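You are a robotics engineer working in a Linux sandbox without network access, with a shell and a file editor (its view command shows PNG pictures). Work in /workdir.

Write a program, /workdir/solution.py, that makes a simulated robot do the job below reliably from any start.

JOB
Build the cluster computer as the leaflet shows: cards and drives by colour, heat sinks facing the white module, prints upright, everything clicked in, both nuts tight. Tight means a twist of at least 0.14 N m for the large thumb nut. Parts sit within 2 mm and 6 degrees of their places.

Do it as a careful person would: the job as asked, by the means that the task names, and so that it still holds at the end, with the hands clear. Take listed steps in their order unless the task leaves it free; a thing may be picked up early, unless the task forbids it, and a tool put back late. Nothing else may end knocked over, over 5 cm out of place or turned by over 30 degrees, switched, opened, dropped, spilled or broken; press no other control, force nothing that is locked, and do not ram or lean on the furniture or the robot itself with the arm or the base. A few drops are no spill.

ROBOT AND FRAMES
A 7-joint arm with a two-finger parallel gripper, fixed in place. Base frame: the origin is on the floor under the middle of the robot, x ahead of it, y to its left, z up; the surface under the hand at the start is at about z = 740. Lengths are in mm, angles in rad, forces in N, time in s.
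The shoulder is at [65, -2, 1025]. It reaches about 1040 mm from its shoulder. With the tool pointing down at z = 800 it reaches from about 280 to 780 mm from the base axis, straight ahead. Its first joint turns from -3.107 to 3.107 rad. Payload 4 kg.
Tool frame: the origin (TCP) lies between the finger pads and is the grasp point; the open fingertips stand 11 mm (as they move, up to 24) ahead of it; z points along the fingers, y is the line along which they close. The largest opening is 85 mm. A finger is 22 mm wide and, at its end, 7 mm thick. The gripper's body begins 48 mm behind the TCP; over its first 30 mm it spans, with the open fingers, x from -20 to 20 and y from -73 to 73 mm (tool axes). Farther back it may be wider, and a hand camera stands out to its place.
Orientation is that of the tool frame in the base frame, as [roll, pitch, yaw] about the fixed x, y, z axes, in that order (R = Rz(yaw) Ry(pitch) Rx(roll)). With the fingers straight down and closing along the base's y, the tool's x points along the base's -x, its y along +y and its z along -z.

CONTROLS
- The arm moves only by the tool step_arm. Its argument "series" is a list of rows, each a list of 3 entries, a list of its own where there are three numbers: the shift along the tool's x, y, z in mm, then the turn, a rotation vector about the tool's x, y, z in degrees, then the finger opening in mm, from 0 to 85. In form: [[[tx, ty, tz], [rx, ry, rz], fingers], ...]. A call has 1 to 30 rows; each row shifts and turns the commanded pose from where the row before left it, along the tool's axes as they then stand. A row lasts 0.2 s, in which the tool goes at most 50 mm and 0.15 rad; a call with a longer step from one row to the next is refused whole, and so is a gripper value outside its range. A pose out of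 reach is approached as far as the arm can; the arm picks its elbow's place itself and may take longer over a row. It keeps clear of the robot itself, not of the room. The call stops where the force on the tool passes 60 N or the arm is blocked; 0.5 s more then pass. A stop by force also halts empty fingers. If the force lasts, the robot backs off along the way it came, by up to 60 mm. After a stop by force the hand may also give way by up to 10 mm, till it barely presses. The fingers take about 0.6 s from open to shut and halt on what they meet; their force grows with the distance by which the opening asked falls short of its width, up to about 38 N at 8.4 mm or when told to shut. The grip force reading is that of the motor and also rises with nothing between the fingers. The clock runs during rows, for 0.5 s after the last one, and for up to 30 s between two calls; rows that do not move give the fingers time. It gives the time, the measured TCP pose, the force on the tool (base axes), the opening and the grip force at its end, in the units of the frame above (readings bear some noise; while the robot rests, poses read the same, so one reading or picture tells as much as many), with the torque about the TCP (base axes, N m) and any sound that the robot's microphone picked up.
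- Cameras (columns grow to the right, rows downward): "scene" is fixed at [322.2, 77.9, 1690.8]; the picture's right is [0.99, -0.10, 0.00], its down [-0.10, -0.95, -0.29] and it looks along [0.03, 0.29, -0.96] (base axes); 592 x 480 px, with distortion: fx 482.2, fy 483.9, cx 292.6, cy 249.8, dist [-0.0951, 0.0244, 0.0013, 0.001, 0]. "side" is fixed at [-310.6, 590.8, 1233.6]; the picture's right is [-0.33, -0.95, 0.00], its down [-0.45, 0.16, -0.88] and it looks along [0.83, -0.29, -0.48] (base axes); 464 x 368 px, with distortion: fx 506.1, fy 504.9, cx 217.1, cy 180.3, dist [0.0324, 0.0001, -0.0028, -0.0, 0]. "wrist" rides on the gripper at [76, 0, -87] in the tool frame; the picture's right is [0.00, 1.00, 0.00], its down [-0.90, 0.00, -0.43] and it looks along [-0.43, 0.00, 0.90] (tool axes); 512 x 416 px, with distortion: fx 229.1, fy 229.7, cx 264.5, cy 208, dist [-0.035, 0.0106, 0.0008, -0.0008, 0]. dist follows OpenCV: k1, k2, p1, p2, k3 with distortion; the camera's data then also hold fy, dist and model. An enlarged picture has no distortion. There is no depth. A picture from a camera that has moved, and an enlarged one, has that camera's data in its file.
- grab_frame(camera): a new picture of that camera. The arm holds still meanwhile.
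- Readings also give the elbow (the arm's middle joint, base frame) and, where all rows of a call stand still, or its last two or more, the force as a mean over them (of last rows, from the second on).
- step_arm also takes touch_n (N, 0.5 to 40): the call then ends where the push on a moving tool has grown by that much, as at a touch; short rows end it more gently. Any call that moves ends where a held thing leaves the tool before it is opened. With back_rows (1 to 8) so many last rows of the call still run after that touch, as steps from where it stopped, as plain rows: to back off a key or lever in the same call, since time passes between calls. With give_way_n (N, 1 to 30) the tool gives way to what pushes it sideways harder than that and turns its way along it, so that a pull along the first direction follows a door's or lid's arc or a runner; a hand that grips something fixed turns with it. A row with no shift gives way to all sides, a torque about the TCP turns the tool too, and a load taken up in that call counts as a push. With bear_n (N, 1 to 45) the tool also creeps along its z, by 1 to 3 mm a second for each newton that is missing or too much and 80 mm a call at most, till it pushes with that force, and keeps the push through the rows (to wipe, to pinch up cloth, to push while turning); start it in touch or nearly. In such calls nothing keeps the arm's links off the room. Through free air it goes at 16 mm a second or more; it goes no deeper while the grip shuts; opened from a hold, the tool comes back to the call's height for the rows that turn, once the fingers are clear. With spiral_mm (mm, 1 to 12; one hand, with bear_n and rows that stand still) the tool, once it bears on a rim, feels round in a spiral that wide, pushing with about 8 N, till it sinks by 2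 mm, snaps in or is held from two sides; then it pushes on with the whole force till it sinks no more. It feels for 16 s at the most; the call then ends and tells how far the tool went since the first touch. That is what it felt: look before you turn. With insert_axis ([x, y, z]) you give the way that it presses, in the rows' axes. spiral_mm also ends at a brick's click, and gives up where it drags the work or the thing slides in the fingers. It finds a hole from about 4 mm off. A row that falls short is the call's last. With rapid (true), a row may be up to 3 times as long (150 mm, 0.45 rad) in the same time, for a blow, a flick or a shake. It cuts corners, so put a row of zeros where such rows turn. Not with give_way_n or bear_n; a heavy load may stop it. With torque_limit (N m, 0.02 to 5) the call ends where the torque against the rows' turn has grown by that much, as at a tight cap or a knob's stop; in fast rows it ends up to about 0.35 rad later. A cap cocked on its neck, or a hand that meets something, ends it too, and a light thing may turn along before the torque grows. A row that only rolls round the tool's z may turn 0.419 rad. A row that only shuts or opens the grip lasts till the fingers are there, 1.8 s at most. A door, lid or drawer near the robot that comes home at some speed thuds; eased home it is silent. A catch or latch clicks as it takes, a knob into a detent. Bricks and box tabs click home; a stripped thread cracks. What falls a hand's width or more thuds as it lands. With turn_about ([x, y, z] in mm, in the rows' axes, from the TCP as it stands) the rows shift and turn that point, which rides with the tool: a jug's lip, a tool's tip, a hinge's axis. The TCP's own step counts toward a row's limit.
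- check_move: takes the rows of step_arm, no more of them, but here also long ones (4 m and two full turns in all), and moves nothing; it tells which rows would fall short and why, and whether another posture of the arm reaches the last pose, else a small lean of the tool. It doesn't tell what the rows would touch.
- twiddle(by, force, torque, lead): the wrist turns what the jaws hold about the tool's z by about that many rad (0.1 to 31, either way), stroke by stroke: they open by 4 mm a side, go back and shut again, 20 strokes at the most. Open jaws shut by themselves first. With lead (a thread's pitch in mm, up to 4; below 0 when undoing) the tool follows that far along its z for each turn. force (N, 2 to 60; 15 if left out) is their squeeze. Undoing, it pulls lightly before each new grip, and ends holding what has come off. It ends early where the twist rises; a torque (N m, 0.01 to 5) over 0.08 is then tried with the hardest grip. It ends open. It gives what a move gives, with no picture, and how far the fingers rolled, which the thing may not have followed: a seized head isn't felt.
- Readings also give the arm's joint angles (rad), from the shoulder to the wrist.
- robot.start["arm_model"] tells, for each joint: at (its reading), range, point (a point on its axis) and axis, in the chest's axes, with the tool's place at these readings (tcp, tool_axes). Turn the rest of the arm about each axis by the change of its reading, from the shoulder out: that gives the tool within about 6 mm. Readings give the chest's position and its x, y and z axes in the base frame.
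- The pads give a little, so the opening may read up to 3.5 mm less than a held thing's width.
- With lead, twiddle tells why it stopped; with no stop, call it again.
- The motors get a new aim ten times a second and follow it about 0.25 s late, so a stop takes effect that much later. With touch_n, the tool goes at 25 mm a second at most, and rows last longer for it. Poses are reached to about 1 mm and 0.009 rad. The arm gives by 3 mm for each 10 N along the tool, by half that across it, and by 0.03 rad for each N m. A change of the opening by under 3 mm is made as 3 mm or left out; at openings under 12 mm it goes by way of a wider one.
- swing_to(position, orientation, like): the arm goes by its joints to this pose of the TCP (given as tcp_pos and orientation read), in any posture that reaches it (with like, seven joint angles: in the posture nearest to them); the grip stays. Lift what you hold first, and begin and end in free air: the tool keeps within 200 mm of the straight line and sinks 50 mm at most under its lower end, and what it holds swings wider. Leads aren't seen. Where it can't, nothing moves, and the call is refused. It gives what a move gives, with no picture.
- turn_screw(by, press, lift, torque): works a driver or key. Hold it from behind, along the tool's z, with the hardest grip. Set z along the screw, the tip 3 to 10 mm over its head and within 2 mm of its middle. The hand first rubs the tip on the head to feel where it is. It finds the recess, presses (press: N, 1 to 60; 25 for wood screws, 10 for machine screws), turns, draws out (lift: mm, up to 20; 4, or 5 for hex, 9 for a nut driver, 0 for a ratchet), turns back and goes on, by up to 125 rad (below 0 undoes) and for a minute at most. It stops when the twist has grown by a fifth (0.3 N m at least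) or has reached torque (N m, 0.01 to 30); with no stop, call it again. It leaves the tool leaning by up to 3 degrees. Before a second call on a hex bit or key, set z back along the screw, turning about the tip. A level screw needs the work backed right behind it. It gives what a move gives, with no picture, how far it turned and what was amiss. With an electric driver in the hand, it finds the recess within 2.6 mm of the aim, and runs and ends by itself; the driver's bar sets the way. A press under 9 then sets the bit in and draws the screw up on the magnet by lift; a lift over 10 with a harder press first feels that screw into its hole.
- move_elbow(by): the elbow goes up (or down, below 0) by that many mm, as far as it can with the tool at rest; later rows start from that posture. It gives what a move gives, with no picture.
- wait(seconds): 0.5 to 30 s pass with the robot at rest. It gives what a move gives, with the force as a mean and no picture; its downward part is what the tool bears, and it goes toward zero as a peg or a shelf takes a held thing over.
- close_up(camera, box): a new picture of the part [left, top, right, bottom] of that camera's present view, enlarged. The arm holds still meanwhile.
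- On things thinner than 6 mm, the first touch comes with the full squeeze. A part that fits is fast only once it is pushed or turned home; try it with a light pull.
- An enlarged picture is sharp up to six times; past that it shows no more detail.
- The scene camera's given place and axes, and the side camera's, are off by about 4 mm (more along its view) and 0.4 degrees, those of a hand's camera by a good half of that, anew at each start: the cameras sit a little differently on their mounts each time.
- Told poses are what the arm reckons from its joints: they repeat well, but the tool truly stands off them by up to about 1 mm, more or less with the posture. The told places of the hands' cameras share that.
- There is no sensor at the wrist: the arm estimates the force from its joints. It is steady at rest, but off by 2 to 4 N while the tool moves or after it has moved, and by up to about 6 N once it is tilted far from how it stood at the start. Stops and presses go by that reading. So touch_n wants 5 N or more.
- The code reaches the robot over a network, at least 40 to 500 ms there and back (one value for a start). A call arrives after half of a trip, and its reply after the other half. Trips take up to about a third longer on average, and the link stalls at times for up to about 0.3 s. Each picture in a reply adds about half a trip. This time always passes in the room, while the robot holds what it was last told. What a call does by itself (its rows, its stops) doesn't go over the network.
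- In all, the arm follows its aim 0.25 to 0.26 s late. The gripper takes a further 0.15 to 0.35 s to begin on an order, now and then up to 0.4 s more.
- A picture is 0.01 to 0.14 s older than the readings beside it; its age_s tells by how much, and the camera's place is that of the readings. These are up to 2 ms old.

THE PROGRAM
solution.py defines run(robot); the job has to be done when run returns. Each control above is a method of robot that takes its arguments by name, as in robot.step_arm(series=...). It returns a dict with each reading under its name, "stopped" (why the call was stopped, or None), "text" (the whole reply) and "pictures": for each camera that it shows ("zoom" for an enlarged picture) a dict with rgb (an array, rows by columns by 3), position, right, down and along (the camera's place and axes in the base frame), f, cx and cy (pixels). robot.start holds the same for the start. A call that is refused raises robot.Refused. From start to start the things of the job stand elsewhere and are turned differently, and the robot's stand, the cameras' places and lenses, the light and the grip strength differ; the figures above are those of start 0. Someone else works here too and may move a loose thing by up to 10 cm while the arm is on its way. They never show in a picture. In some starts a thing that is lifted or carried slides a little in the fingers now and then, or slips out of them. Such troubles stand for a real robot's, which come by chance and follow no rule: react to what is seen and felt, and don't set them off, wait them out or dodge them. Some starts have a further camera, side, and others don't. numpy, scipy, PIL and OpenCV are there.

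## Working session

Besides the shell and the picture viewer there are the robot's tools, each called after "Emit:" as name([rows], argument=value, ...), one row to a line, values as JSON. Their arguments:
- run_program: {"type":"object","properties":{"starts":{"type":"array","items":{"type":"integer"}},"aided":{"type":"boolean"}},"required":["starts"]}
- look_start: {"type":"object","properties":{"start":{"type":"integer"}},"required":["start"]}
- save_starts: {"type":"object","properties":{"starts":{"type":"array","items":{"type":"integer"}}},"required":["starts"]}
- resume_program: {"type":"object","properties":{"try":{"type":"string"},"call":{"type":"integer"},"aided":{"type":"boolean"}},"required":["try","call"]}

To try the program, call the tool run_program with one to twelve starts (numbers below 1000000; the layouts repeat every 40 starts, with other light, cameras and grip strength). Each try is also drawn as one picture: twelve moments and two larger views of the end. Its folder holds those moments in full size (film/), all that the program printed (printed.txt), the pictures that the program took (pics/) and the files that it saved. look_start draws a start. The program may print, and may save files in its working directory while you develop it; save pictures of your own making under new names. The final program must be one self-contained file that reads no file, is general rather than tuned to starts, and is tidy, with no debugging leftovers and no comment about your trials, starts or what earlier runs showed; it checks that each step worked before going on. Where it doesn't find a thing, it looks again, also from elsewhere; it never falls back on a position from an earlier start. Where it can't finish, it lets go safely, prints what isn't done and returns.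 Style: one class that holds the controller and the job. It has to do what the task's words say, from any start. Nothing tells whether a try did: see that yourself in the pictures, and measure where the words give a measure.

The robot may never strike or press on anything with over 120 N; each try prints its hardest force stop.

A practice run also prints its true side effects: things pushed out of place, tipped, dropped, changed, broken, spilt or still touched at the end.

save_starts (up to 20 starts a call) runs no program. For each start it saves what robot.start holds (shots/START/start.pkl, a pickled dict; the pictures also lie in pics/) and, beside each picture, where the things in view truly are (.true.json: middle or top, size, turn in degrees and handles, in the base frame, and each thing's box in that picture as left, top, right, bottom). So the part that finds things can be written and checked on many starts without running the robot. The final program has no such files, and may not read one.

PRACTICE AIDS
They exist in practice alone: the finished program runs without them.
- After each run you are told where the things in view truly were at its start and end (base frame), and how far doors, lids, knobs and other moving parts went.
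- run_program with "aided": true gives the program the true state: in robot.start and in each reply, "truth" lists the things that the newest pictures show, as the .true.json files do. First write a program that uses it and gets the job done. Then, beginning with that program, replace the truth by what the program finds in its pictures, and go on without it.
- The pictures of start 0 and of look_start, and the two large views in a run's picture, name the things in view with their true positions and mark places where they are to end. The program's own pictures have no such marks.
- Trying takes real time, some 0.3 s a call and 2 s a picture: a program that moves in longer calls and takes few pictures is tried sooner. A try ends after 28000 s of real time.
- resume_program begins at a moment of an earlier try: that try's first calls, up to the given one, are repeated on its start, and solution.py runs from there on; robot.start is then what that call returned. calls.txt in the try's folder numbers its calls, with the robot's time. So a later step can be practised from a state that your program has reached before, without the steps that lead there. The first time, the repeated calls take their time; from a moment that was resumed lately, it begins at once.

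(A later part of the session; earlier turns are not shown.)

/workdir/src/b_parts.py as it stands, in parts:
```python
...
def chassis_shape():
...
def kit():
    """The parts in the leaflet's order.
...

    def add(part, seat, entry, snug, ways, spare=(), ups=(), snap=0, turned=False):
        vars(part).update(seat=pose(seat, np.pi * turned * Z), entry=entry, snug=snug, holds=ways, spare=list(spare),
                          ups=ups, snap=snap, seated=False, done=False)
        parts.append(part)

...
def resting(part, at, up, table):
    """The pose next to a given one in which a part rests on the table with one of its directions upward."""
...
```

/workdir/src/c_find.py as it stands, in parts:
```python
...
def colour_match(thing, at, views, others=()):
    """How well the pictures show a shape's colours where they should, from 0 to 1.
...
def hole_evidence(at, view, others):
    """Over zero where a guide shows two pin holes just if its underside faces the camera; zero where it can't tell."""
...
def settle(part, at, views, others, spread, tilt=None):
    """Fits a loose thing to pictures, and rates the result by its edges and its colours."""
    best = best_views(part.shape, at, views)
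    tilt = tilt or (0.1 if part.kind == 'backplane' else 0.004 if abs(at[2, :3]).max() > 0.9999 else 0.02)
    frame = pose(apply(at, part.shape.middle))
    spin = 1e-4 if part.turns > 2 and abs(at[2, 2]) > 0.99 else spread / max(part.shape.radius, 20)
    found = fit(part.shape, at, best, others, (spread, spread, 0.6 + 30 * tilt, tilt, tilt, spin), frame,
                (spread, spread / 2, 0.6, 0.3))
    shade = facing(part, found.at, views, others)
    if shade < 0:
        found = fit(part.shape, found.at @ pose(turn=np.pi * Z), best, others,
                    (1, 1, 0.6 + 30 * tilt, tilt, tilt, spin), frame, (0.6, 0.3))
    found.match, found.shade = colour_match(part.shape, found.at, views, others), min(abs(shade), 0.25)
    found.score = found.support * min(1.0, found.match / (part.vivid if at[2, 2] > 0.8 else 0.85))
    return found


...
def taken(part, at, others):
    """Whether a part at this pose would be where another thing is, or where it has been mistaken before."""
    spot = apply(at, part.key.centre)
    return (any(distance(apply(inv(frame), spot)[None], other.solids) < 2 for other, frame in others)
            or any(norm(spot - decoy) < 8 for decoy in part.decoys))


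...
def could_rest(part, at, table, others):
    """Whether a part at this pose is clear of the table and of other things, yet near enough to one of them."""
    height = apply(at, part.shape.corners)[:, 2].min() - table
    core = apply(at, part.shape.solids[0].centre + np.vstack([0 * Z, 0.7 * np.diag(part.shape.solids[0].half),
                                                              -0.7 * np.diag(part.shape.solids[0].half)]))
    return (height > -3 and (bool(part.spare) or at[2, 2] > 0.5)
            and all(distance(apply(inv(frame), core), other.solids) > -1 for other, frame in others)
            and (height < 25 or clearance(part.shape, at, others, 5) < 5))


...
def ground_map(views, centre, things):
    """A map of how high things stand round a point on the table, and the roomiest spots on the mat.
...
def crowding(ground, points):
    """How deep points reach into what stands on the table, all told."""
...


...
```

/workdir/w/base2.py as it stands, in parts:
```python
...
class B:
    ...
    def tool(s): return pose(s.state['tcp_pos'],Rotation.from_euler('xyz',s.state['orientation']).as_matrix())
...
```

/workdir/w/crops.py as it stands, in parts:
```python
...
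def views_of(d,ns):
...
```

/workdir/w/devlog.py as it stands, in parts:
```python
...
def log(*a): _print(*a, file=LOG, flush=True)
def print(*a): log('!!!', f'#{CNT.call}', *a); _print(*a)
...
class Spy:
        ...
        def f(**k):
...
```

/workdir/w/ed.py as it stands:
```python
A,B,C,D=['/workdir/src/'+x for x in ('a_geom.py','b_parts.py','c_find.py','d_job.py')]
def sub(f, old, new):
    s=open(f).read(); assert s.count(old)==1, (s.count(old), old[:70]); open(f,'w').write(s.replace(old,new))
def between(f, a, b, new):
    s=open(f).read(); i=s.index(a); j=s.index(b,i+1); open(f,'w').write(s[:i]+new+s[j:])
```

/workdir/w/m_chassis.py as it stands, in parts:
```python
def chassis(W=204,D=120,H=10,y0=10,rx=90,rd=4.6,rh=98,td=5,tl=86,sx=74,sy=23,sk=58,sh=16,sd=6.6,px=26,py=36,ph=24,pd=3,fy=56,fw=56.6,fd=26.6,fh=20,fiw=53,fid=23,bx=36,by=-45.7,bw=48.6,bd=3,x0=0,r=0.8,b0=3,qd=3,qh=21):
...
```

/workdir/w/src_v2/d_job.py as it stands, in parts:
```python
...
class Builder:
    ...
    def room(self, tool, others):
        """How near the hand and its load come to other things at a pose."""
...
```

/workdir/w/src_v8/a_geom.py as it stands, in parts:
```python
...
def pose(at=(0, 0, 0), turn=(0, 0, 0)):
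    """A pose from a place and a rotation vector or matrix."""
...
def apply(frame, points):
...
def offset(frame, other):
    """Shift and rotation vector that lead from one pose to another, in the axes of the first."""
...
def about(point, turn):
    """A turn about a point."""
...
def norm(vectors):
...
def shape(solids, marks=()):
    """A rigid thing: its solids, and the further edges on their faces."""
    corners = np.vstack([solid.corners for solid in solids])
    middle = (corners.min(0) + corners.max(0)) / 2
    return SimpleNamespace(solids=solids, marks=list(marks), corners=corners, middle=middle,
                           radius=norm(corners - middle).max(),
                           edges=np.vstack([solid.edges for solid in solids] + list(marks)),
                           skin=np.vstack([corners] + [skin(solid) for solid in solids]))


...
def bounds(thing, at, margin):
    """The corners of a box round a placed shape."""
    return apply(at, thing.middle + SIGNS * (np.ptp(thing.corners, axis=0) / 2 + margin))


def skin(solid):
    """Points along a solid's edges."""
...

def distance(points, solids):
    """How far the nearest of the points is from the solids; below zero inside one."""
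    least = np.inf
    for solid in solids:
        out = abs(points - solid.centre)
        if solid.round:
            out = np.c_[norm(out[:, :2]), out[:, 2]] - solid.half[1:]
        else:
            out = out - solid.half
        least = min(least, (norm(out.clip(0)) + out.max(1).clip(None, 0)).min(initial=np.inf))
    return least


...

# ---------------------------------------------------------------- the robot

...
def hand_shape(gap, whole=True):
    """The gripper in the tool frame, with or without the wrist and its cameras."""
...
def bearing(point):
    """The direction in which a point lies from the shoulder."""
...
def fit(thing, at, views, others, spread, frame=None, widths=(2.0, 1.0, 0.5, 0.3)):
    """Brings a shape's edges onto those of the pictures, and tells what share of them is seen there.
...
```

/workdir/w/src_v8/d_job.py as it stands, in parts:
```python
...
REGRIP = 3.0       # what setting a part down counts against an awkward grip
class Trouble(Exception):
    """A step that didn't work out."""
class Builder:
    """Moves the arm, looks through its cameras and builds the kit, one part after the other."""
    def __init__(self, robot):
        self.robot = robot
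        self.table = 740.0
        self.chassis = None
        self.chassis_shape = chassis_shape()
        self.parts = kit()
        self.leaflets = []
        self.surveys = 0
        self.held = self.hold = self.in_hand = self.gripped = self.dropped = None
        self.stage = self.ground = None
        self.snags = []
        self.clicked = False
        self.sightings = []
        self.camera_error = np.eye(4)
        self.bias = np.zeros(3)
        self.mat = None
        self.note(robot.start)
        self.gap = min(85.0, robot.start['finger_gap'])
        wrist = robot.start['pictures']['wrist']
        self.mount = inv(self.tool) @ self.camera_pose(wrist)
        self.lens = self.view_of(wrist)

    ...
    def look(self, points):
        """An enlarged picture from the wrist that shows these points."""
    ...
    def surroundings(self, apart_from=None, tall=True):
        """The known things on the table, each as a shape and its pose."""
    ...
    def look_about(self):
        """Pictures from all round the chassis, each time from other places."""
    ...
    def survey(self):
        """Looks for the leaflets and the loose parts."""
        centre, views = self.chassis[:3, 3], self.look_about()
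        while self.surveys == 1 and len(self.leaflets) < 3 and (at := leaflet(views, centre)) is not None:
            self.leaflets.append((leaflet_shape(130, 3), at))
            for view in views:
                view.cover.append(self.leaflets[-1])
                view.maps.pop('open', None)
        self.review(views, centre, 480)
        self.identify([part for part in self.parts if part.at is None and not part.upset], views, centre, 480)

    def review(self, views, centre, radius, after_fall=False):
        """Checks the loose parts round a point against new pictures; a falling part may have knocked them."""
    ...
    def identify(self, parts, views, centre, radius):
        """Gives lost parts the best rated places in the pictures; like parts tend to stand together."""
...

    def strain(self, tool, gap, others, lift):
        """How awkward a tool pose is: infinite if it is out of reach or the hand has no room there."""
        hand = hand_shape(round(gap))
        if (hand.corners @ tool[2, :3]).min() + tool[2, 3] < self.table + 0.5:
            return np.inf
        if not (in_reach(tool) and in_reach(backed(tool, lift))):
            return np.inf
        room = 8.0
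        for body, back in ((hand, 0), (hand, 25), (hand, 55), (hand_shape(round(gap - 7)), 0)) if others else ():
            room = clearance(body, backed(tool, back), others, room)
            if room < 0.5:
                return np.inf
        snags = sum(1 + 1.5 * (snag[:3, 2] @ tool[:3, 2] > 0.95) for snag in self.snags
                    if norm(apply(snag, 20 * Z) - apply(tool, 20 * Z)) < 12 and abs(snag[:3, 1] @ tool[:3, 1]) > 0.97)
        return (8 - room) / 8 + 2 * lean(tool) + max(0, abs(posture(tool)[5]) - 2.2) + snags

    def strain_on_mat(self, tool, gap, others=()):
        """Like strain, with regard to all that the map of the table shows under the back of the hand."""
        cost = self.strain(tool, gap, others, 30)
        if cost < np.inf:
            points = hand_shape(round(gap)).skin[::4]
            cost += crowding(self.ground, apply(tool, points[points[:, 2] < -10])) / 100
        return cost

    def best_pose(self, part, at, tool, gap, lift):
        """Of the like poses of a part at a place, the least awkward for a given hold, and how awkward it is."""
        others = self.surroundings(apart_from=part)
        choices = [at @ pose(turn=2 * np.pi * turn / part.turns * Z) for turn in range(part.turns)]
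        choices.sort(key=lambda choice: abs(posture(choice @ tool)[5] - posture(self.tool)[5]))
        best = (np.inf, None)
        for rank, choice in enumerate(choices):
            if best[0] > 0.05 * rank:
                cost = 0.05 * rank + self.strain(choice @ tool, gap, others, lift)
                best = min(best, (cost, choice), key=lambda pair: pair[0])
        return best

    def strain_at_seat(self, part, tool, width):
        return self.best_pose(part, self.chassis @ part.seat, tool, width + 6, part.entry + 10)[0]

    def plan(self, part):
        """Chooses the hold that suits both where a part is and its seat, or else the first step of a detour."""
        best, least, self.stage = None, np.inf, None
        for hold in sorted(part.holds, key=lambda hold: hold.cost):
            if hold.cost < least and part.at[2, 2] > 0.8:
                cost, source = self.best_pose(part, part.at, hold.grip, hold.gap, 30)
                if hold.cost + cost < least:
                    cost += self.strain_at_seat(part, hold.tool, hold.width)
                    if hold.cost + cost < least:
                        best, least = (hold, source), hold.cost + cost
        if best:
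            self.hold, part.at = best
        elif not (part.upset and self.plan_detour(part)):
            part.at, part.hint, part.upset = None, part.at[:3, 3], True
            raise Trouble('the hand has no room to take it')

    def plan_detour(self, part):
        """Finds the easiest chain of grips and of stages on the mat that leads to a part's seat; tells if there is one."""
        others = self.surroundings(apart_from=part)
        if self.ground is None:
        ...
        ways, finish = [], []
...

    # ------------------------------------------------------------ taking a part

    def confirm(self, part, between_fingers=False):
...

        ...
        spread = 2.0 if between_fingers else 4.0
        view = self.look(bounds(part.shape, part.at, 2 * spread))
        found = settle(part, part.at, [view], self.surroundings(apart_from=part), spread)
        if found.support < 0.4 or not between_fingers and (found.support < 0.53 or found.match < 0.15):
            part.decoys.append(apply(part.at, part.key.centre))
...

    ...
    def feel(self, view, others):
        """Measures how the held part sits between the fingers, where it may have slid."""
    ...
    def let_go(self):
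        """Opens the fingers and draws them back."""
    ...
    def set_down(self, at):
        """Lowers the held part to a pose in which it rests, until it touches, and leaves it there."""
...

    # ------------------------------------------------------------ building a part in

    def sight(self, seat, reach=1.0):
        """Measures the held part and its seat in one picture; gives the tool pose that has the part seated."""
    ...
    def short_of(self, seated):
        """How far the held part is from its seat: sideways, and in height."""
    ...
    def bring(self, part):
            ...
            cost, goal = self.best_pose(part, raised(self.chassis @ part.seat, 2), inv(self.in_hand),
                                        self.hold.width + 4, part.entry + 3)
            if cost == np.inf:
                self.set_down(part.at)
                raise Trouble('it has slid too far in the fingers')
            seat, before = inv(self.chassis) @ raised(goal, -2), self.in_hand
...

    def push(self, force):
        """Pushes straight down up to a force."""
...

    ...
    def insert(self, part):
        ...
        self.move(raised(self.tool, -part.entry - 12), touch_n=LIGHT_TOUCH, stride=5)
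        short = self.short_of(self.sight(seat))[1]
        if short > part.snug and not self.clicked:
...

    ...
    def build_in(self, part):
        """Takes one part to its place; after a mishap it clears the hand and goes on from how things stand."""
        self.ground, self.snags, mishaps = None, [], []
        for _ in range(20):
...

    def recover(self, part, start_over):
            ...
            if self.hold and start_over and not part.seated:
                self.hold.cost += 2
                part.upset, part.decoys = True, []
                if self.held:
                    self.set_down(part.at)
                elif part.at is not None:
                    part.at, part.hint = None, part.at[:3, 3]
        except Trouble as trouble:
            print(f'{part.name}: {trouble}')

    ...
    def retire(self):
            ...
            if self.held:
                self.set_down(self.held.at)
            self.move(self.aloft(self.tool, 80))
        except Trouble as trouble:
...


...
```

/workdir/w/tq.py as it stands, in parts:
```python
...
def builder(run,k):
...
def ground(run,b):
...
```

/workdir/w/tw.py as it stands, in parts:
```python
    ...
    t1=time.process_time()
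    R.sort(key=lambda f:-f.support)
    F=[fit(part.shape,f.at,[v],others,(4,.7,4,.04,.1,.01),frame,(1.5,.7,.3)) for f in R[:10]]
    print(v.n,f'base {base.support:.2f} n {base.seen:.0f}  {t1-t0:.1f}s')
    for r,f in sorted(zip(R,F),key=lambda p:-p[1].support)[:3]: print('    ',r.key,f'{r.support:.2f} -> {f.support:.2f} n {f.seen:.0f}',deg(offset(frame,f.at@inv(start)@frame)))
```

View /workdir/w/m.png

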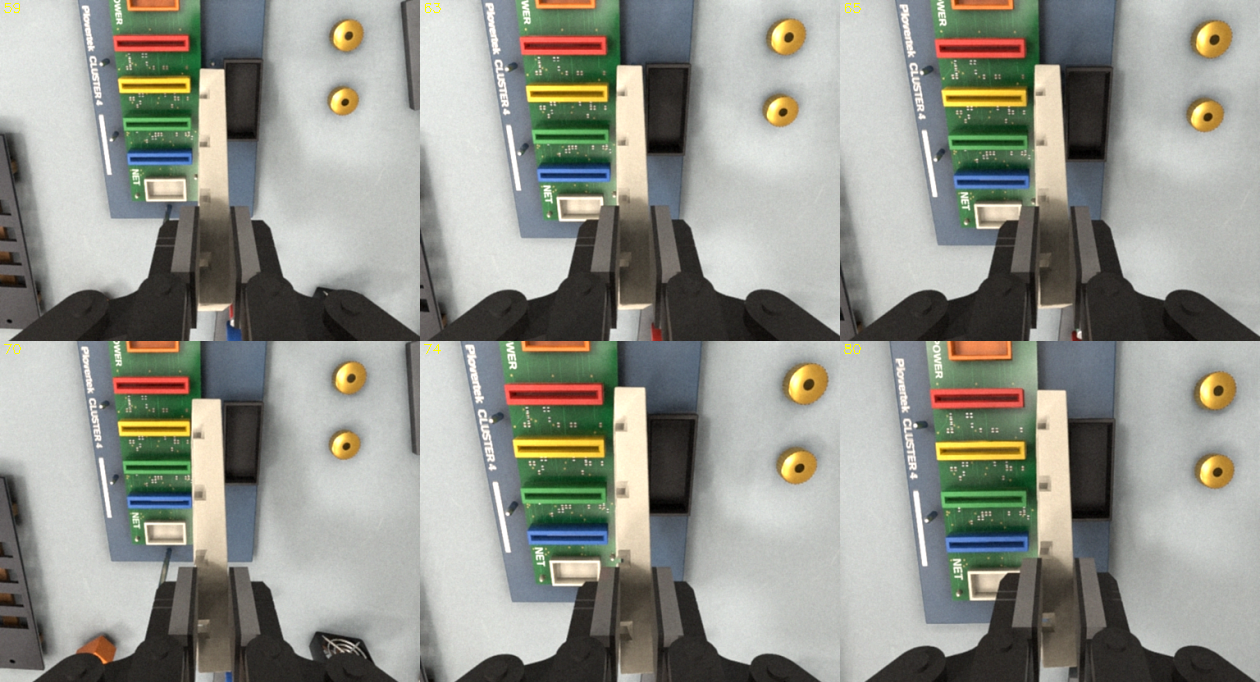

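```bash
cd /workdir/w && sed -i "s/for r,f in sorted(zip(R,F),key=lambda p:-p\[1\].support)\[:3\]: print('    ',r.key,f'{r.support:.2f} -> {f.support:.2f} n {f.seen:.0f}'/for r,f in sorted(zip(R,F),key=lambda p:-p[1].support*p[1].seen**.25)[:3]: print('    ',f'{r.support:.2f} -> {f.support:.2f} n {f.seen:.0f} col {colour_match(part.shape,f.at,[v],others):.2f}'/; s/R.sort(key=lambda f:-f.support)/R.sort(key=lambda f:-f.support*f.seen**.25)/" tw.py && OMP_NUM_THREADS=1 python tw.py 030_start1009 '[59,63,65,70,74,77,80,83,85]'
```

```text
59 base 0.47 n 45  2.0s
     0.82 -> 0.67 n 85 col 0.67 [  1.7  -0.5  12.7   0.8 -54.5  -0. ]
     0.82 -> 0.64 n 79 col 0.67 [  2.1  -0.5  14.1   0.7 -55.4  -0. ]
     0.80 -> 0.61 n 87 col 0.39 [-10.5   0.3   7.7   1.7  38.7   1.2]
63 base 0.44 n 40  1.6s
     0.80 -> 0.66 n 86 col 0.66 [  1.7  -0.9  11.1   1.5 -53.   -0.6]
     0.80 -> 0.65 n 83 col 0.68 [  3.8  -0.7  10.1   1.6 -55.5  -0.8]
     0.80 -> 0.61 n 86 col 0.30 [-0.8  0.4 -1.4  2.4 34.9  0.9]
65 base 0.42 n 38  1.3s
     0.78 -> 0.64 n 88 col 0.69 [  1.7  -1.3  12.9   2.5 -52.3  -0.9]
     0.79 -> 0.65 n 81 col 0.36 [-10.7   0.5  -1.6   1.4  42.9   0.7]
     0.81 -> 0.58 n 78 col 0.40 [ 0.2  0.1  0.5  2.  43.2  1. ]
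70 base 0.44 n 36  1.3s
     0.82 -> 0.64 n 82 col 0.40 [ 9.2 -0.2 15.7  1.8 53.3  1.1]
     0.81 -> 0.59 n 80 col 0.47 [-8.8  0.2  7.5  1.4 39.6  0.6]
     0.82 -> 0.58 n 81 col 0.47 [-10.6   0.4  -2.6   1.   33.1   0.4]
74 base 0.47 n 39  1.3s
     0.82 -> 0.61 n 84 col 0.39 [-0.2  0.4 -0.6  1.8 41.   0.9]
     0.79 -> 0.64 n 64 col 0.38 [-9.  -0.  -1.6  1.8 44.   1.1]
     0.80 -> 0.62 n 70 col 0.40 [12.  -0.9 14.6  2.6 55.9  1.5]
77 base 0.50 n 52  1.4s
     0.82 -> 0.64 n 87 col 0.40 [-0.8  0.4 -0.1  1.7 42.2  0.9]
     0.80 -> 0.64 n 67 col 0.40 [11.1 -0.1 15.   1.7 55.4  1.1]
     0.79 -> 0.59 n 82 col 0.47 [-10.    0.5  -2.3   1.   32.1   0.3]
80 base 0.45 n 45  1.3s
     0.83 -> 0.64 n 90 col 0.40 [ 0.3  0.5 -1.4  1.8 42.7  0.9]
     0.83 -> 0.68 n 69 col 0.70 [  0.6  -0.8  18.3   2.8 -40.2  -1.1]
     0.82 -> 0.66 n 72 col 0.45 [13.3  0.   8.7  2.  54.8  1.2]
83 base 0.42 n 35  1.2s
     0.82 -> 0.74 n 70 col 0.72 [ -0.7  -0.5  19.3   1.2 -44.6  -0.5]
     0.81 -> 0.71 n 62 col 0.71 [  4.6  -0.5   8.    0.9 -50.4  -0.5]
     0.80 -> 0.62 n 85 col 0.36 [ 2.6  0.5 -1.3  2.4 38.6  1. ]
85 base 0.42 n 33  1.2s
     0.77 -> 0.67 n 76 col 0.42 [-7.5  0.2 -3.8  2.3 43.6  1.2]
     0.78 -> 0.68 n 64 col 0.71 [  6.1  -0.7  12.7   1.7 -49.9  -0.9]
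     0.79 -> 0.64 n 85 col 0.20 [ 8.7  0.2 -2.3  2.5 44.4  1.3]
```

```bash
cd /workdir/w && python - <<'EOF'
from ed import *
between(D, "    def feel(self, view, others):", "    def let_go(self):", '''    def feel(self, view, others):
        """Measures how the held part sits between the fingers, where it may have slid or swung."""
        def fitted(aside, down, pitch, spread=(4, 0.7, 4, 0.04, 0.1, 0.01), widths=(3.0, 1.5, 0.7, 0.3)):
            start = frame @ pose((aside, 0, down), pitch * Y) @ pose(-15 * Z) @ self.gripped
            return fit(self.held.shape, start, [view], others, spread, frame, widths)

        def rating(other):
            return other.support * colour_match(self.held.shape, other.at, [view], others)

        frame = view.tool @ pose(15 * Z)
        found = still = fitted(0, 0, 0, (1.0, 0.7, 1.0, 0.01, 0.02, 0.01), (1.0, 0.5, 0.3))
        slid = max((fitted(0, down, pitch) for down in (0, 6) for pitch in (0, -0.2, 0.2)), key=lambda other: other.support)
        if slid.support > max(found.support + 0.07, 0.4):
            found = slid
        if found.support < 0.58:
            swung = max((fitted(*start) for start in product((0, -9, 9), (0, 8, 16), np.arange(-1.2, 1.25, 0.15))), key=rating)
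            if swung.support > 0.58 and rating(swung) > rating(found) + 0.1:
                found = swung
        self.in_hand = inv(view.tool) @ found.at
        if found is not still:
            self.gripped = self.in_hand
        return found

''')
EOF
cat > tw2.py <<'EOF'
# regression of feel on all views with low support
exec(open('/workdir/w/tq.py').read().split("def ground")[0])
import re,glob
def deg(v): return np.round(np.asarray(v) * [1, 1, 1, 57.3, 57.3, 57.3], 1)
P=kit(); tot=0
for d in sorted(glob.glob('/workdir/runs/'+sys.argv[1])):
    run=d.split('/')[-1]
    try: L=open(d+'/log.txt').read()
    except Exception: continue
    for m in re.finditer(r'feel pic(\d+) sup ([\d.]+) wide ([\d.]+)',L):
        tot+=1
        n,s,w=int(m[1]),float(m[2]),float(m[3])
        if s<0.59 and not (w>s+.07 and w>.59):
            try: v=views_of(run,[n])[0]
            except Exception: continue
            b=Builder.__new__(Builder); b.held=[p for p in P if p.name==v.held][0]; b.gripped=v.gripped
            others=[(chassis_shape(),v.chassis)]+[(p.shape,q[1]) for p,q in zip(P,v.parts) if q[2]]
            t0=time.process_time(); f=b.feel(v,others); fr=v.tool@pose(15*Z)
            print(run,n,v.held,s,w,f'-> {f.support:.2f} col {colour_match(b.held.shape,f.at,[v],others):.2f}',deg(offset(fr,f.at@inv(v.tool@v.gripped)@fr)) if b.gripped is not v.gripped else '',f'{time.process_time()-t0:.0f}s',flush=True)
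print(tot)
EOF
export OMP_NUM_THREADS=1; (python tw2.py '030*' > o1.txt 2>&1 &  python tw2.py '029*' > o2.txt 2>&1; wait); cat o1.txt o2.txt
```

```text
030_start1009 59 guide 0.47 0.52 -> 0.64 col 0.69 [ -1.2  -0.3  18.9   0.6 -47.7  -0.3] 3s
030_start1009 63 guide 0.44 0.5 -> 0.67 col 0.68 [  1.   -1.   14.    1.7 -52.5  -0.5] 4s
030_start1009 65 guide 0.42 0.5 -> 0.66 col 0.72 [ -0.2  -1.3  19.7   2.5 -51.   -1. ] 4s
030_start1009 67 guide 0.47 0.49 -> 0.68 col 0.86 [ 10.   -0.4   0.7   2.1 -43.3  -1. ] 3s
030_start1009 70 guide 0.47 0.5 -> 0.68 col 0.81 [  9.8  -0.4   0.5   2.1 -43.   -1. ] 3s
030_start1009 74 guide 0.41 0.54 -> 0.69 col 0.89 [ 11.1  -0.3  -0.3   1.7 -40.3  -0.8] 3s
030_start1009 77 guide 0.47 0.55 -> 0.67 col 0.72 [ 11.4   0.4  -1.6   2.  -23.7  -0.5] 3s
030_start1009 80 guide 0.45 0.58 -> 0.69 col 0.70 [ 12.2   0.6   2.    1.1 -20.7  -0.2] 3s
030_start1030 328 guide 0.57 0.62 -> 0.57 col 0.51  3s
030_start1030 331 guide 0.51 0.57 -> 0.51 col 0.54  3s
030_start1030 333 guide 0.54 0.57 -> 0.54 col 0.58  3s
030_start1030 335 guide 0.53 0.58 -> 0.53 col 0.51  4s
030_start1030 337 guide 0.55 0.57 -> 0.55 col 0.55  3s
030_start1030 340 guide 0.55 0.6 -> 0.55 col 0.51  3s
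030_start1030 343 guide 0.52 0.58 -> 0.52 col 0.57  3s
030_start1030 345 guide 0.53 0.59 -> 0.53 col 0.53  3s
030_start1030 347 guide 0.55 0.61 -> 0.55 col 0.56  3s
030_start1030 350 guide 0.56 0.61 -> 0.56 col 0.51  3s
030_start1030 353 guide 0.53 0.58 -> 0.59 col 0.85 [-12.5  -0.4  16.4   1.3  50.8   1.3] 3s
030_start1030 355 guide 0.52 0.58 -> 0.52 col 0.52  4s
030_start1030 357 guide 0.53 0.57 -> 0.53 col 0.53  3s
030_start1030 359 guide 0.56 0.6 -> 0.56 col 0.49  4s
030_start1030 381 guide 0.53 0.55 -> 0.53 col 0.70  3s
030_start1030 384 guide 0.52 0.54 -> 0.52 col 0.66  2s
030_start1030 386 guide 0.52 0.56 -> 0.52 col 0.68  2s
030_start1030 388 guide 0.54 0.57 -> 0.54 col 0.64  2s
030_start1030 391 guide 0.52 0.53 -> 0.52 col 0.47  2s
030_start429 411 nut 0.57 0.62 -> 0.61 col 0.96  0s
030_start429 416 nut 0.57 0.63 -> 0.64 col 0.91 [-0.7 -0.   0.3  0.  13.1  0. ] 0s
731
649
```

```bash
cd /workdir/w && python ov.py 420 3 030_start1030:328,331,353,353r,381,391; grep -n -E "plan|!!!|feel pic3(28|31|53|81)" ../runs/030_start1030/log.txt | sed -n 1,60p | cut -c1-200 | tail -25
```

```text
116:    plan 12 [ 0.   0.  48.2] cost 0.00 gap 22.0 [  0.6  538.51 788.55   0.    -0.     0.67] 0.5s along [ 0. -0. -1.] 
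148:    plan 12 [-0.  -0.  48.2] cost 0.00 gap 22.0 [  0.45 605.96 788.33   0.    -0.     0.58] 0.2s along [ 0.  0. -1.] 
158:!!! #188 guide: DROPPED
176:    plan 41 [ -9.62 -16.66  20.5 ] cost 0.50 gap 51 [  0.22 470.23 762.78   0.37  -0.37   0.79] 81.7s along [ 0.5   0.87 -0.  ] STAGE [ 620. -153.  794.] up [-1.  0.  0.] lean 60
194:    plan 41 [50.24  0.   20.5 ] cost 0.00 gap 51 [ -0.27 581.09 844.37   0.     0.    -0.79] 73.0s along [-1. -0.  0.] STAGE [ 620. -153.  794.] up [1. 0. 0.] lean 0
212:    plan 12 [-52.2   0.   24. ] cost 0.00 gap 22 [ -0.26 583.27 846.35  -0.    -0.     0.02] 67.4s along [ 1. -0. -0.] STAGE [652. -17. 794.] up [-1. -0. -0.] lean 0
230:    plan 12 [-12.1   -0.    44.96] cost 1.00 gap 22 [ -0.49 661.91 806.21   0.94   0.47   2.04] 63.0s along [ 0.5   0.   -0.87] 
256:!!! #293 guide: it would not go into its seat
278:!!! #303 guide: it would not go into its seat
294:    plan 12 [-12.1    0.    44.96] cost 1.00 gap 22 [ -0.49 661.   806.21   0.94   0.46  -1.11] 63.3s along [ 0.5  -0.   -0.87] 
302:    feel pic328 sup 0.57 wide 0.62 n 50 in hand [ 0.05  0.04 -1.19  0.04 -0.02 -0.06] 
307:    feel pic331 sup 0.51 wide 0.57 n 45 in hand [ 0.02 -0.   -0.99  0.03 -0.07 -0.07] 
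324:!!! #337 guide: it would not go into its seat
346:!!! #347 guide: it would not go into its seat
355:    feel pic353 sup 0.53 wide 0.58 n 48 in hand [ 0.01  0.02 -0.98  0.07  0.01 -0.13] 
372:!!! #359 guide: it would not go into its seat
386:    plan 12 [ 5.9   0.   44.96] cost 1.45 gap 22 [ -0.5  663.32 788.23   0.94   0.47  -1.11] 64.3s along [ 0.5  -0.   -0.87] 
394:    feel pic381 sup 0.53 wide 0.55 n 42 in hand [ 0.75  0.05 -1.63  0.07 -0.15 -0.11] 
412:!!! #388 guide: it would not go into its seat
415:!!! #389 GAVE UP the guide could not be built in
434:    plan 50 [ 0.   -0.   48.83] cost 0.00 gap 60.0 [  0.29 256.8  788.94  -0.    -0.     1.62] 0.6s along [-0.  0. -1.] 
465:    plan 12 [ 0.   0.  78.2] cost 0.00 gap 22.0 [  0.18 557.99 826.71  -0.    -0.    -0.18] 1.8s along [ 0. -0. -1.] 
505:    plan 12 [ 0.   0.  78.2] cost 0.00 gap 22.0 [  0.24 580.89 827.19   0.     0.    -0.24] 1.9s along [ 0. -0. -1.] 
515:!!! #460 pillar: DROPPED
527:    plan 12 [ 0.   0.  78.2] cost 0.00 gap 22.0 [  0.15 526.94 818.31   0.    -0.     1.95] 1.7s along [ 0. -0. -1.] 
```

View /workdir/w/m.png

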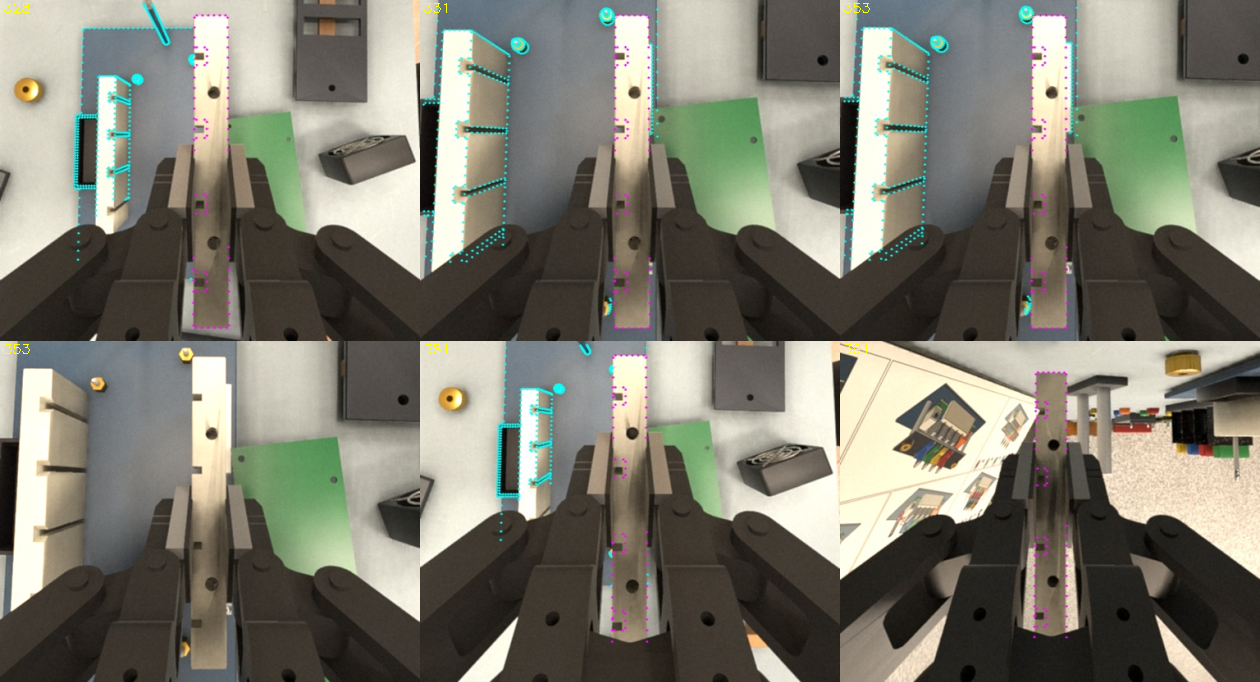

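```bash
cd /workdir && python - <<'EOF'
import glob,re,numpy as np,collections
R=collections.defaultdict(list)
for f in sorted(glob.glob('runs/02[89]*/log.txt')+glob.glob('runs/030*/log.txt')):
    cur=None;last=None
    for l in open(f):
        if l.startswith('====='): cur=l.split()[-1]
        m=re.match(r'\s+sight miss \[(.*)\]',l)
        if m:
            v=np.array(m[1].split(),float); last=v
        if 'height in seat' in l and last is not None:
            R[cur].append((round(float(np.hypot(*last[:2])),1),f.split('/')[1])); last=None
for k,v in R.items(): print(k,len(v),sorted(v)[-4:])
EOF
grep -l "slipped out" runs/0*/log.txt | while read f; do echo "$f: $(grep -E '!!!' $f | cut -c5-70 | tr '\n' '|' | cut -c1-330)"; done
```

```text
backplane 26 [(0.5, '029_start405'), (0.5, '029_start410'), (0.5, '030_start422'), (0.5, '030_start425')]
guide 52 [(1.3, '029_start410'), (1.4, '030_start425'), (1.5, '029_start415'), (1.5, '030_start1002')]
card 85 [(2.3, '029_start417'), (2.7, '029_start415'), (2.7, '030_start427'), (3.9, '029_start417')]
drive 24 [(1.1, '030_start425'), (1.1, '030_start427'), (1.2, '030_start1020'), (2.6, '030_start427')]
module 38 [(1.0, '030_start422'), (1.1, '029_start405'), (1.1, '029_start412'), (3.0, '030_start427')]
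fan 17 [(0.6, '029_start415'), (0.8, '029_start417'), (0.8, '030_start422'), (0.9, '029_start416')]
pillar 16 [(0.7, '030_start427'), (0.7, '030_start429'), (0.8, '030_start422'), (0.8, '030_start427')]
nut 11 [(0.9, '030_start422'), (0.9, '030_start427'), (1.0, '030_start1026'), (1.7, '030_start425')]
plate 6 [(0.3, '030_start424'), (0.4, '030_start426'), (0.5, '030_start429'), (0.8, '030_start427')]
runs/023_start210/log.txt: #49 backplane: it slipped out of the fingers|#590 The cluster computer is built.|
runs/024_start261/log.txt: #47 backplane: it slipped out of the fingers|#62 backplane: it slipped out of the fingers|#82 backplane: the chassis is not where it was|#101 backplane: the chassis is not where it was|#107 backplane: the chassis is not where it was|#113 backplane: the chassis is not where it was|#126 backplane: the fingers did not close on it s
runs/025_start273/log.txt: #43 backplane: it slipped out of the fingers|#335 nut: it slipped out of the fingers|#463 The cluster computer is built.|
runs/025_start284/log.txt: #43 backplane: it slipped out of the fingers|#153 guide: it slipped out of the fingers|#536 The cluster computer is built.|
runs/025_start299/log.txt: #432 blue drive: it slipped out of the fingers|#476 blue drive: it is nowhere to be seen|#514 blue drive: it is nowhere to be seen|#552 blue drive: it is nowhere to be seen|#596 blue drive: it is nowhere to be seen|#642 blue drive: it is nowhere to be seen|#680 blue drive: it is nowhere to be seen|#720 blue drive: it is nowhere 
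runs/025_start301/log.txt: #339 nut: it slipped out of the fingers|#459 The cluster computer is built.|
runs/027_start15/log.txt: #100 guide: DROPPED|#142 guide: it slipped out of the fingers|#259 yellow card: DROPPED|#341 yellow card: it is nowhere to be seen|#449 yellow card: it is nowhere to be seen|#524 yellow card: it is nowhere to be seen|#632 yellow card: it is nowhere to be seen|#738 yellow card: it is nowhere to be seen|#814 yellow card: it is now
runs/029_start407/log.txt: #75 white module: it would not go into its seat|#173 fan: it slipped out of the fingers|#254 fan: it is nowhere to be seen|#282 fan: it is not where it was seen|#363 fan: it is nowhere to be seen|#373 fan: it is not where it was seen|#407 fan: it is not where it was seen|#438 fan: the arm was held up on its way|#484 fan: it is n
runs/030_start422/log.txt: #146 fan: it slipped out of the fingers|#561 The cluster computer is built.|
runs/030_start429/log.txt: #37 backplane: it slipped out of the fingers|#335 plate: it would not go into its seat|#345 plate: it would not go into its seat|#366 nut: it slipped out of the fingers|#423 nut: it did not stay in its seat|#467 nut: the hand has no room to take it|#504 nut: the hand has no room to take it|#541 nut: the hand has no room to take 
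```

```bash
cd /workdir/w && python - <<'EOF'
from ed import *
# guide upside down
sub(C, '''    if shade < 0:
        found = fit(part.shape, found.at @ pose(turn=np.pi * Z), best, others,
                    (1, 1, 0.6 + 30 * tilt, tilt, tilt, spin), frame, (0.6, 0.3))
''', '''    inverted = part.kind == 'guide' and part.upset and sum(hole_evidence(found.at, view, others) for view in views) < -0.01
    if shade < 0 or inverted:
        turn = pose(turn=np.pi * (shade < 0) * Z) @ about(part.shape.middle, np.pi * inverted * Y)
        found = fit(part.shape, found.at @ turn, best, others, (1, 1, 0.6 + 30 * tilt, tilt, tilt, spin), frame, (0.6, 0.3))
''')
# insert
sub(D, '''    def push(self, force):''', '''    def shortfall(self, seat):
        """Looks how far the held part still stands over its seat."""
        aside, short = self.short_of(self.sight(seat))
        if aside > 5 and not self.clicked:
            raise Trouble('it went beside its seat')
        return short

    def push(self, force):''')
s=open(D).read(); s=s.replace("self.short_of(self.sight(seat))[1]","self.shortfall(seat)"); open(D,'w').write(s)
# strain with width
between(D, "    def strain(self, tool, gap, others, lift):", "        hand = hand_shape(round(gap))", '''    def strain(self, tool, width, gap, others=(), lift=30):
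        """How awkward a tool pose is for closing from a gap to a width: infinite if out of reach or without room."""
''')
sub(D, "(hand_shape(round(gap - 7)), 0)", "(hand_shape(width - 1), 0)")
sub(D, '''    def strain_on_mat(self, tool, gap, others=()):''', '''    def strain_on_mat(self, tool, width, gap, others=()):''')
sub(D, "        cost = self.strain(tool, gap, others, 30)\n", "        cost = self.strain(tool, width, gap, others)\n")
sub(D, "def best_pose(self, part, at, tool, gap, lift):", "def best_pose(self, part, at, tool, width, gap, lift=30):")
sub(D, "self.strain(choice @ tool, gap, others, lift)", "self.strain(choice @ tool, width, gap, others, lift)")
sub(D, "self.chassis @ part.seat, tool, width + 6, part.entry + 10)[0]", "self.chassis @ part.seat, tool, width, width + 6, part.entry + 10)[0]")
sub(D, "self.best_pose(part, part.at, hold.grip, hold.gap, 30)", "self.best_pose(part, part.at, hold.grip, hold.width, hold.gap)")
sub(D, '''                                        self.hold.width + 4, part.entry + 3)
            if cost == np.inf:
                self.set_down(part.at)
''', '''                                        self.hold.width - 2, self.hold.width + 4, part.entry + 3)
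            if cost == np.inf:
                self.put_away()
''')
between(D, "    def plan_detour(self, part):", "    # ------------------------------------------------------------ taking a part", '''    def stages(self, part):
        """Poses in which a part could be set down on the mat, and how much in the way other things are there."""
        stages = [resting(part, pose(spot, (bearing(spot) + yaw) * Z) @ pose(-part.shape.middle), up, self.table - 0.5)
                  for spot in self.ground.spots for up in part.ups for yaw in np.arange(8) * np.pi / 4]
        return stages, np.array([crowding(self.ground, apply(stage, part.shape.skin[::4])) / 100 for stage in stages])

    def plan_detour(self, part):
        """Finds the easiest chain of grips and of stages on the mat that leads to a part's seat; tells if there is one."""
        others = self.surroundings(apart_from=part)
        if self.mapped_for is not part:
            self.ground, self.mapped_for = ground_map(self.look_about(), self.chassis[:3, 3], others), part
        final = [hold for hold in part.holds if not hold.rolled]
        ways, finish = [], []
        for number, hold in enumerate(final + part.spare):
            if distance(apply(inv(hold.tool), part.shape.skin), hand_shape(hold.width + 1).solids) > 0.2:
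                ways.append(hold)
                finish.append(self.strain_at_seat(part, hold.tool, hold.width) if number < len(final) else np.inf)
        stages, crowded = self.stages(part)
        steps = crowded[:, None] + [[hold.cost + self.strain_on_mat(stage @ hold.tool, hold.width, hold.gap,
                                                                    others if cost < np.inf else ())
                                     for hold, cost in zip(ways, finish)] for stage in stages]
        worth = finish
        for _ in range(4):
            onward = steps + (steps + worth).min(1, keepdims=True) + REGRIP
            worth = np.minimum(finish, onward.min(0))
        least = np.inf
        for k, (spare, risk) in product(np.argsort(worth), ((10, 0.0), (5, 1.0))):
            hold, gaps = ways[k], (ways[k].width, ways[k].width + spare)
            tool, cost = part.at @ hold.grip, hold.cost + risk + worth[k]
            if cost + self.strain(tool, *gaps) < least:
                cost += self.strain_on_mat(tool, *gaps, others)
                stage = None if worth[k] == finish[k] else stages[onward[:, k].argmin()]
                if cost < least and (stage is None or self.strain(stage @ hold.tool, *gaps, others) < np.inf):
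                    least, self.hold, self.stage, hold.gap = cost, hold, stage, gaps[1]
        return least < np.inf

''')
sub(D, "        self.stage = self.ground = None\n", "        self.stage = self.ground = self.mapped_for = None\n")
sub(D, "self.ground, self.snags, mishaps = None, [], []", "self.snags, mishaps = [], []")
sub(D, '''        self.identify([part for part in self.parts if part.at is None and not part.upset], views, centre, 480)
''', '''        self.identify([part for part in self.parts if part.at is None and not part.upset], views, centre, 480)
        self.ground = ground_map(views, centre, self.surroundings())
''')
sub(D, '''    # ------------------------------------------------------------ building a part in
''', '''    def put_away(self):
        """Puts the held part back where it was laid out or, failing that, on the mat as the grip allows."""
        part, gaps, others = self.held, (self.hold.width, self.hold.width + 6), self.surroundings()
        place, tool = part.at, inv(self.in_hand)
        if part.upset or self.strain(place @ tool, *gaps, others) == np.inf:
            stages, crowded = self.stages(part)
            costs = crowded + [self.strain_on_mat(stage @ tool, *gaps, others) - 2 * stage[2, 2] for stage in stages]
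            if costs.min() < np.inf:
                place = stages[costs.argmin()]
        self.set_down(place)

    # ------------------------------------------------------------ building a part in
''')
sub(D, '''                self.hold.cost += 2
                part.upset, part.decoys = True, []
                if self.held:
                    self.set_down(part.at)
                elif part.at is not None:
                    part.at, part.hint = None, part.at[:3, 3]
''', '''                self.hold.cost += 2
                if self.held:
                    self.put_away()
                elif part.at is not None:
                    part.at, part.hint = None, part.at[:3, 3]
                part.upset, part.decoys = True, []
''')
sub(D, "                self.set_down(self.held.at)\n", "                self.put_away()\n")
sub(D, '''        view = self.look(bounds(part.shape, part.at, 2 * spread))
        found = settle(part, part.at, [view], self.surroundings(apart_from=part), spread)
''', '''        view, others = self.look(bounds(part.shape, part.at, 2 * spread)), self.surroundings(apart_from=part)
        found = settle(part, part.at, [view], others, spread)
        if found.support < 0.53 and not between_fingers:
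            shifted = max((settle(part, pose(8 * way) @ part.at, [view], others, spread) for way in (X, -X, Y, -Y)),
                          key=lambda other: other.score)
            found = shifted if shifted.score > 0.6 else found
''')
sub(B, "def add(part, seat, entry, snug, ways, spare=(), ups=(), snap=0, turned=False):", "def add(part, seat, entry, snug, ways, spare=(), ups=(Z,), snap=0, turned=False):")
EOF
grep -n "ground\b" /workdir/src/d_job.py | head -20; grep -n "strain_on_mat\|\.strain(" *.py | grep -v "^src" | head
```

```text
28:        self.stage = self.ground = self.mapped_for = None
281:        self.ground = ground_map(views, centre, self.surroundings())
396:            cost += crowding(self.ground, apply(tool, points[points[:, 2] < -10])) / 100
433:                  for spot in self.ground.spots for up in part.ups for yaw in np.arange(8) * np.pi / 4]
434:        return stages, np.array([crowding(self.ground, apply(stage, part.shape.skin[::4])) / 100 for stage in stages])
440:            self.ground, self.mapped_for = ground_map(self.look_about(), self.chassis[:3, 3], others), part
e4.py:24:            if cost + self.strain(tool, gap, (), 30) < least:
e4.py:25:                cost += self.strain_on_mat(tool, gap, others)
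e4.py:27:                if cost < least and (stage is None or self.strain(stage @ hold.tool, gap, others, 30) < np.inf):
tq.py:20:        h=b.hold; s=f'{h.width}@{np.degrees(lean(p.at@h.grip)):.0f}({b.strain_on_mat(p.at@h.grip,h.gap)-2*lean(p.at@h.grip):.1f})'
```

```bash
cd /workdir/w && sed -i 's/b.strain_on_mat(p.at@h.grip,h.gap)/b.strain_on_mat(p.at@h.grip,h.width,h.gap)/; s/^    out=\[\]$/    out=[]; b.mapped_for=p/' tq.py && cat tq2.py | head -30; cat tn2.py | head -30; export OMP_NUM_THREADS=1; (timeout 500 python tq.py '[13,14]' 030_start422 030_start424 030_start425 > o1.txt 2>&1 & timeout 500 python tq.py '[13,14]' 030_start426 030_start427 030_start429 > o2.txt 2>&1; wait); cat o1.txt o2.txt
```

```text
# planner chains for lying cards with the new order, from old states
exec(open('/workdir/w/tq.py').read().split("if __name__")[0])
rng=np.random.default_rng(1)
for run in sys.argv[1:]:
    for k in (6,7,9):
      for up in (0,1):
        if not os.path.exists(f'/workdir/runs/{run}/state_6.pkl'): continue
        b=builder(run,6); P=b.parts; P[6:10]=P[6:10][::-1]; p=P[k]; home=p.at
        if home is None: continue
        for q in P[6:k]: q.at,q.done,q.seated=b.chassis@q.seat,True,True
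        p.at=None; b.ground=ground(run,b); p.upset=True
        for _ in range(200):
            at=resting(p,pose(home[:3,3]+np.r_[rng.normal(0,50,2),0],rng.uniform(0,6.28)*Z),p.ups[up],b.table)
            if clearance(p.shape,at,b.surroundings())>1 and crowding(b.ground,apply(at,p.shape.skin[::4]))<12*len(p.shape.skin[::4]): break
        p.at=at; t0=time.time(); print(run[-3:],k,p.name,'down' if up else 'up  ',*chain(b,p),f'cost {b.hold.cost:.1f}' if b.hold else '',f'{time.time()-t0:.0f}s',flush=True)
from fs import *
C=[e for e in cases('02[7-9]*|03*') if e['name']=='nut']
for i,e in enumerate(C):
    if len(sys.argv)>1 and i not in eval(sys.argv[1]): continue
    p,V,others=setup(e); t0=time.time()
    R=search_fallen(p,V,e['centre'],e['radius'],others,[]); S=[]
    for f in R:
        if all(norm(apply(f.at,p.shape.middle)-apply(g.at,p.shape.middle))>8 or f.at[:3,2]@g.at[:3,2]<0.9 for g in S): S.append(f)
    print(i,e['run'][-4:],e['views'][0],f"r{e['radius']:.0f}",' | '.join(f'{f.score:.2f} ({f.support:.2f}/{f.match:.2f}) {apply(f.at,p.shape.middle).round()} {f.at[:3,2].round(1)}' for f in S[:3]),f'{time.time()-t0:.0f}s',flush=True)
422 13 nut [1. 0. 0.] 20@0(0.0)>0 20@30(0.0)>seat60(2.6) 250s
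426 13 nut [1. 0. 0.] 20@0(0.0)>0 20@60(0.1)>seat30(1.9) 247s
```

```bash
cd /workdir/w && cat > prof.py <<'EOF'
exec(open('/workdir/w/tq.py').read().split("if __name__")[0])
import cProfile,pstats
run,k=sys.argv[1],int(sys.argv[2])
b=builder(run,k); p=b.parts[k]; home=p.at; p.at=None; b.ground=ground(run,b); p.upset=True; b.mapped_for=p
p.at=resting(p,pose(home[:3,3]+(20,20,0),1.0*Z),p.ups[1],b.table)
print(len(p.holds),len(p.spare))
pr=cProfile.Profile(); pr.enable(); b.plan(p); pr.disable(); pstats.Stats(pr).sort_stats('cumtime').print_stats(14)
print(b.hold.tool,b.stage)
EOF
OMP_NUM_THREADS=1 python prof.py 030_start422 13 2>&1 | cut -c1-150
```

```text
262 1152
         234442178 function calls in 229.559 seconds

   Ordered by: cumulative time
   List reduced from 130 to 14 due to restriction <14>

   ncalls  tottime  percall  cumtime  percall filename:lineno(function)
        1    0.000    0.000  229.559  229.559 d:414(plan)
        1    0.311    0.311  229.559  229.559 d:436(plan_detour)
   107796    0.605    0.000  225.901    0.002 d:375(strain)
    17178    5.380    0.000  213.751    0.012 /workdir/src/a_geom.py:205(clearance)
   456873   42.562    0.000  192.089    0.000 /workdir/src/a_geom.py:192(distance)
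   101823    0.344    0.000  159.633    0.002 d:391(strain_on_mat)
      262    0.003    0.000   68.145    0.260 d:411(strain_at_seat)
      262    0.036    0.000   68.141    0.260 d:399(best_pose)
  9678002    8.274    0.000   60.311    0.000 /workdir/src/a_geom.py:68(norm)
 27465097   37.459    0.000   37.459    0.000 {method 'reduce' of 'numpy.ufunc' objects}
 17507172    7.756    0.000   36.141    0.000 {method 'clip' of 'numpy.ndarray' objects}
  8803857    3.802    0.000   18.654    0.000 {method 'max' of 'numpy.ndarray' objects}


[[-0.    0.   -1.   17.53]
 [-0.   -1.    0.   -0.  ]
 [-1.    0.    0.    1.5 ]
 [ 0.    0.    0.    1.  ]] [[   0.     -0.21   -0.98  477.22]
 [   0.      0.98   -0.21 -262.05]
 [   1.      0.      0.    749.35]
 [   0.      0.      0.      1.  ]]
```

```bash
cd /workdir/w && python - <<'EOF'
from ed import *
between(A, "def distance(points, solids):", "# ---------------------------------------------------------------- the robot", '''def distance(points, thing):
    """How far the nearest of the points is from a shape's solids; below zero inside one."""
    x, y, z = abs(points.T[:, None] - thing.centres.T[..., None])
    x[thing.round] = np.hypot(x[thing.round], y[thing.round])
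    y[thing.round] = 0
    out = np.array([x, y, z]) - thing.halves.T[..., None]
    return (np.sqrt((np.maximum(out, 0) ** 2).sum(0)) + np.minimum(out.max(0), 0)).min(initial=np.inf)


def clearance(thing, at, others, enough=15.0):
    """The room between a shape and other placed shapes, up to what is enough."""
    least, back = enough, inv(at)
    for other, frame in others:
        step = back @ frame
        if distance(apply(step, other.middle)[None], thing) < other.radius + least:
            for one, two, step in ((other, thing, step), (thing, other, inv(step))):
                points = apply(step, one.skin)
                near = points[(abs(points - two.middle) < two.half + least).all(1)]
                least = min(least, distance(near, two)) if len(near) else least
    return least


''')
sub(A, '''    middle = (corners.min(0) + corners.max(0)) / 2
    return SimpleNamespace(solids=solids, marks=list(marks), corners=corners, middle=middle,
                           radius=norm(corners - middle).max(),
''', '''    middle = (corners.min(0) + corners.max(0)) / 2
    centres, halves, round_ = (np.array([vars(solid)[key] for solid in solids]) for key in ('centre', 'half', 'round'))
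    return SimpleNamespace(solids=solids, marks=list(marks), corners=corners, middle=middle, half=corners.max(0) - middle,
                           radius=norm(corners - middle).max(), centres=centres, halves=halves, round=round_,
''')
sub(A, "SIGNS * (np.ptp(thing.corners, axis=0) / 2 + margin)", "SIGNS * (thing.half + margin)")
sub(C, "distance(apply(inv(frame), spot)[None], other.solids)", "distance(apply(inv(frame), spot)[None], other)")
sub(C, "distance(apply(inv(frame), core), other.solids)", "distance(apply(inv(frame), core), other)")
sub(D, "hand_shape(hold.width + 1).solids)", "hand_shape(hold.width + 1))")
EOF
grep -n "distance(" ../src/*.py | grep -v "def "; OMP_NUM_THREADS=1 python prof.py 030_start422 13 2>&1 | cut -c1-150
```

```text
../src/a_geom.py:207:        if distance(apply(step, other.middle)[None], thing) < other.radius + least:
../src/a_geom.py:211:                least = min(least, distance(near, two)) if len(near) else least
../src/c_find.py:248:    return (any(distance(apply(inv(frame), spot)[None], other) < 2 for other, frame in others)
../src/c_find.py:345:            and all(distance(apply(inv(frame), core), other) > -1 for other, frame in others)
../src/d_job.py:444:            if distance(apply(inv(hold.tool), part.shape.skin), hand_shape(hold.width + 1)) > 0.2:
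262 1152
         16378732 function calls in 26.788 seconds

   Ordered by: cumulative time
   List reduced from 132 to 14 due to restriction <14>

   ncalls  tottime  percall  cumtime  percall filename:lineno(function)
        1    0.000    0.000   26.788   26.788 d:414(plan)
        1    0.240    0.240   26.788   26.788 d:436(plan_detour)
   107796    0.421    0.000   24.630    0.000 d:375(strain)
   101823    0.203    0.000   17.189    0.000 d:391(strain_on_mat)
    17178    2.312    0.000   15.673    0.001 /workdir/src/a_geom.py:202(clearance)
   392891    6.376    0.000    9.358    0.000 /workdir/src/a_geom.py:193(distance)
      262    0.004    0.000    8.821    0.034 d:411(strain_at_seat)
      262    0.032    0.000    8.817    0.034 d:399(best_pose)
    47796    0.736    0.000    6.244    0.000 /workdir/src/a_geom.py:253(posture)
    31194    0.463    0.000    5.512    0.000 /workdir/src/a_geom.py:274(in_reach)
  1582476    3.103    0.000    3.103    0.000 {method 'reduce' of 'numpy.ufunc' objects}
   519577    2.180    0.000    2.291    0.000 /workdir/src/a_geom.py:27(apply)
   130158    0.481    0.000    1.837    0.000 /workdir/src/a_geom.py:18(pose)


[[-0.    0.   -1.   17.53]
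 [-0.   -1.    0.   -0.  ]
 [-1.    0.    0.    1.5 ]
 [ 0.    0.    0.    1.  ]] [[   0.     -0.21   -0.98  477.22]
 [   0.      0.98   -0.21 -262.05]
 [   1.      0.      0.    749.35]
 [   0.      0.      0.      1.  ]]
```

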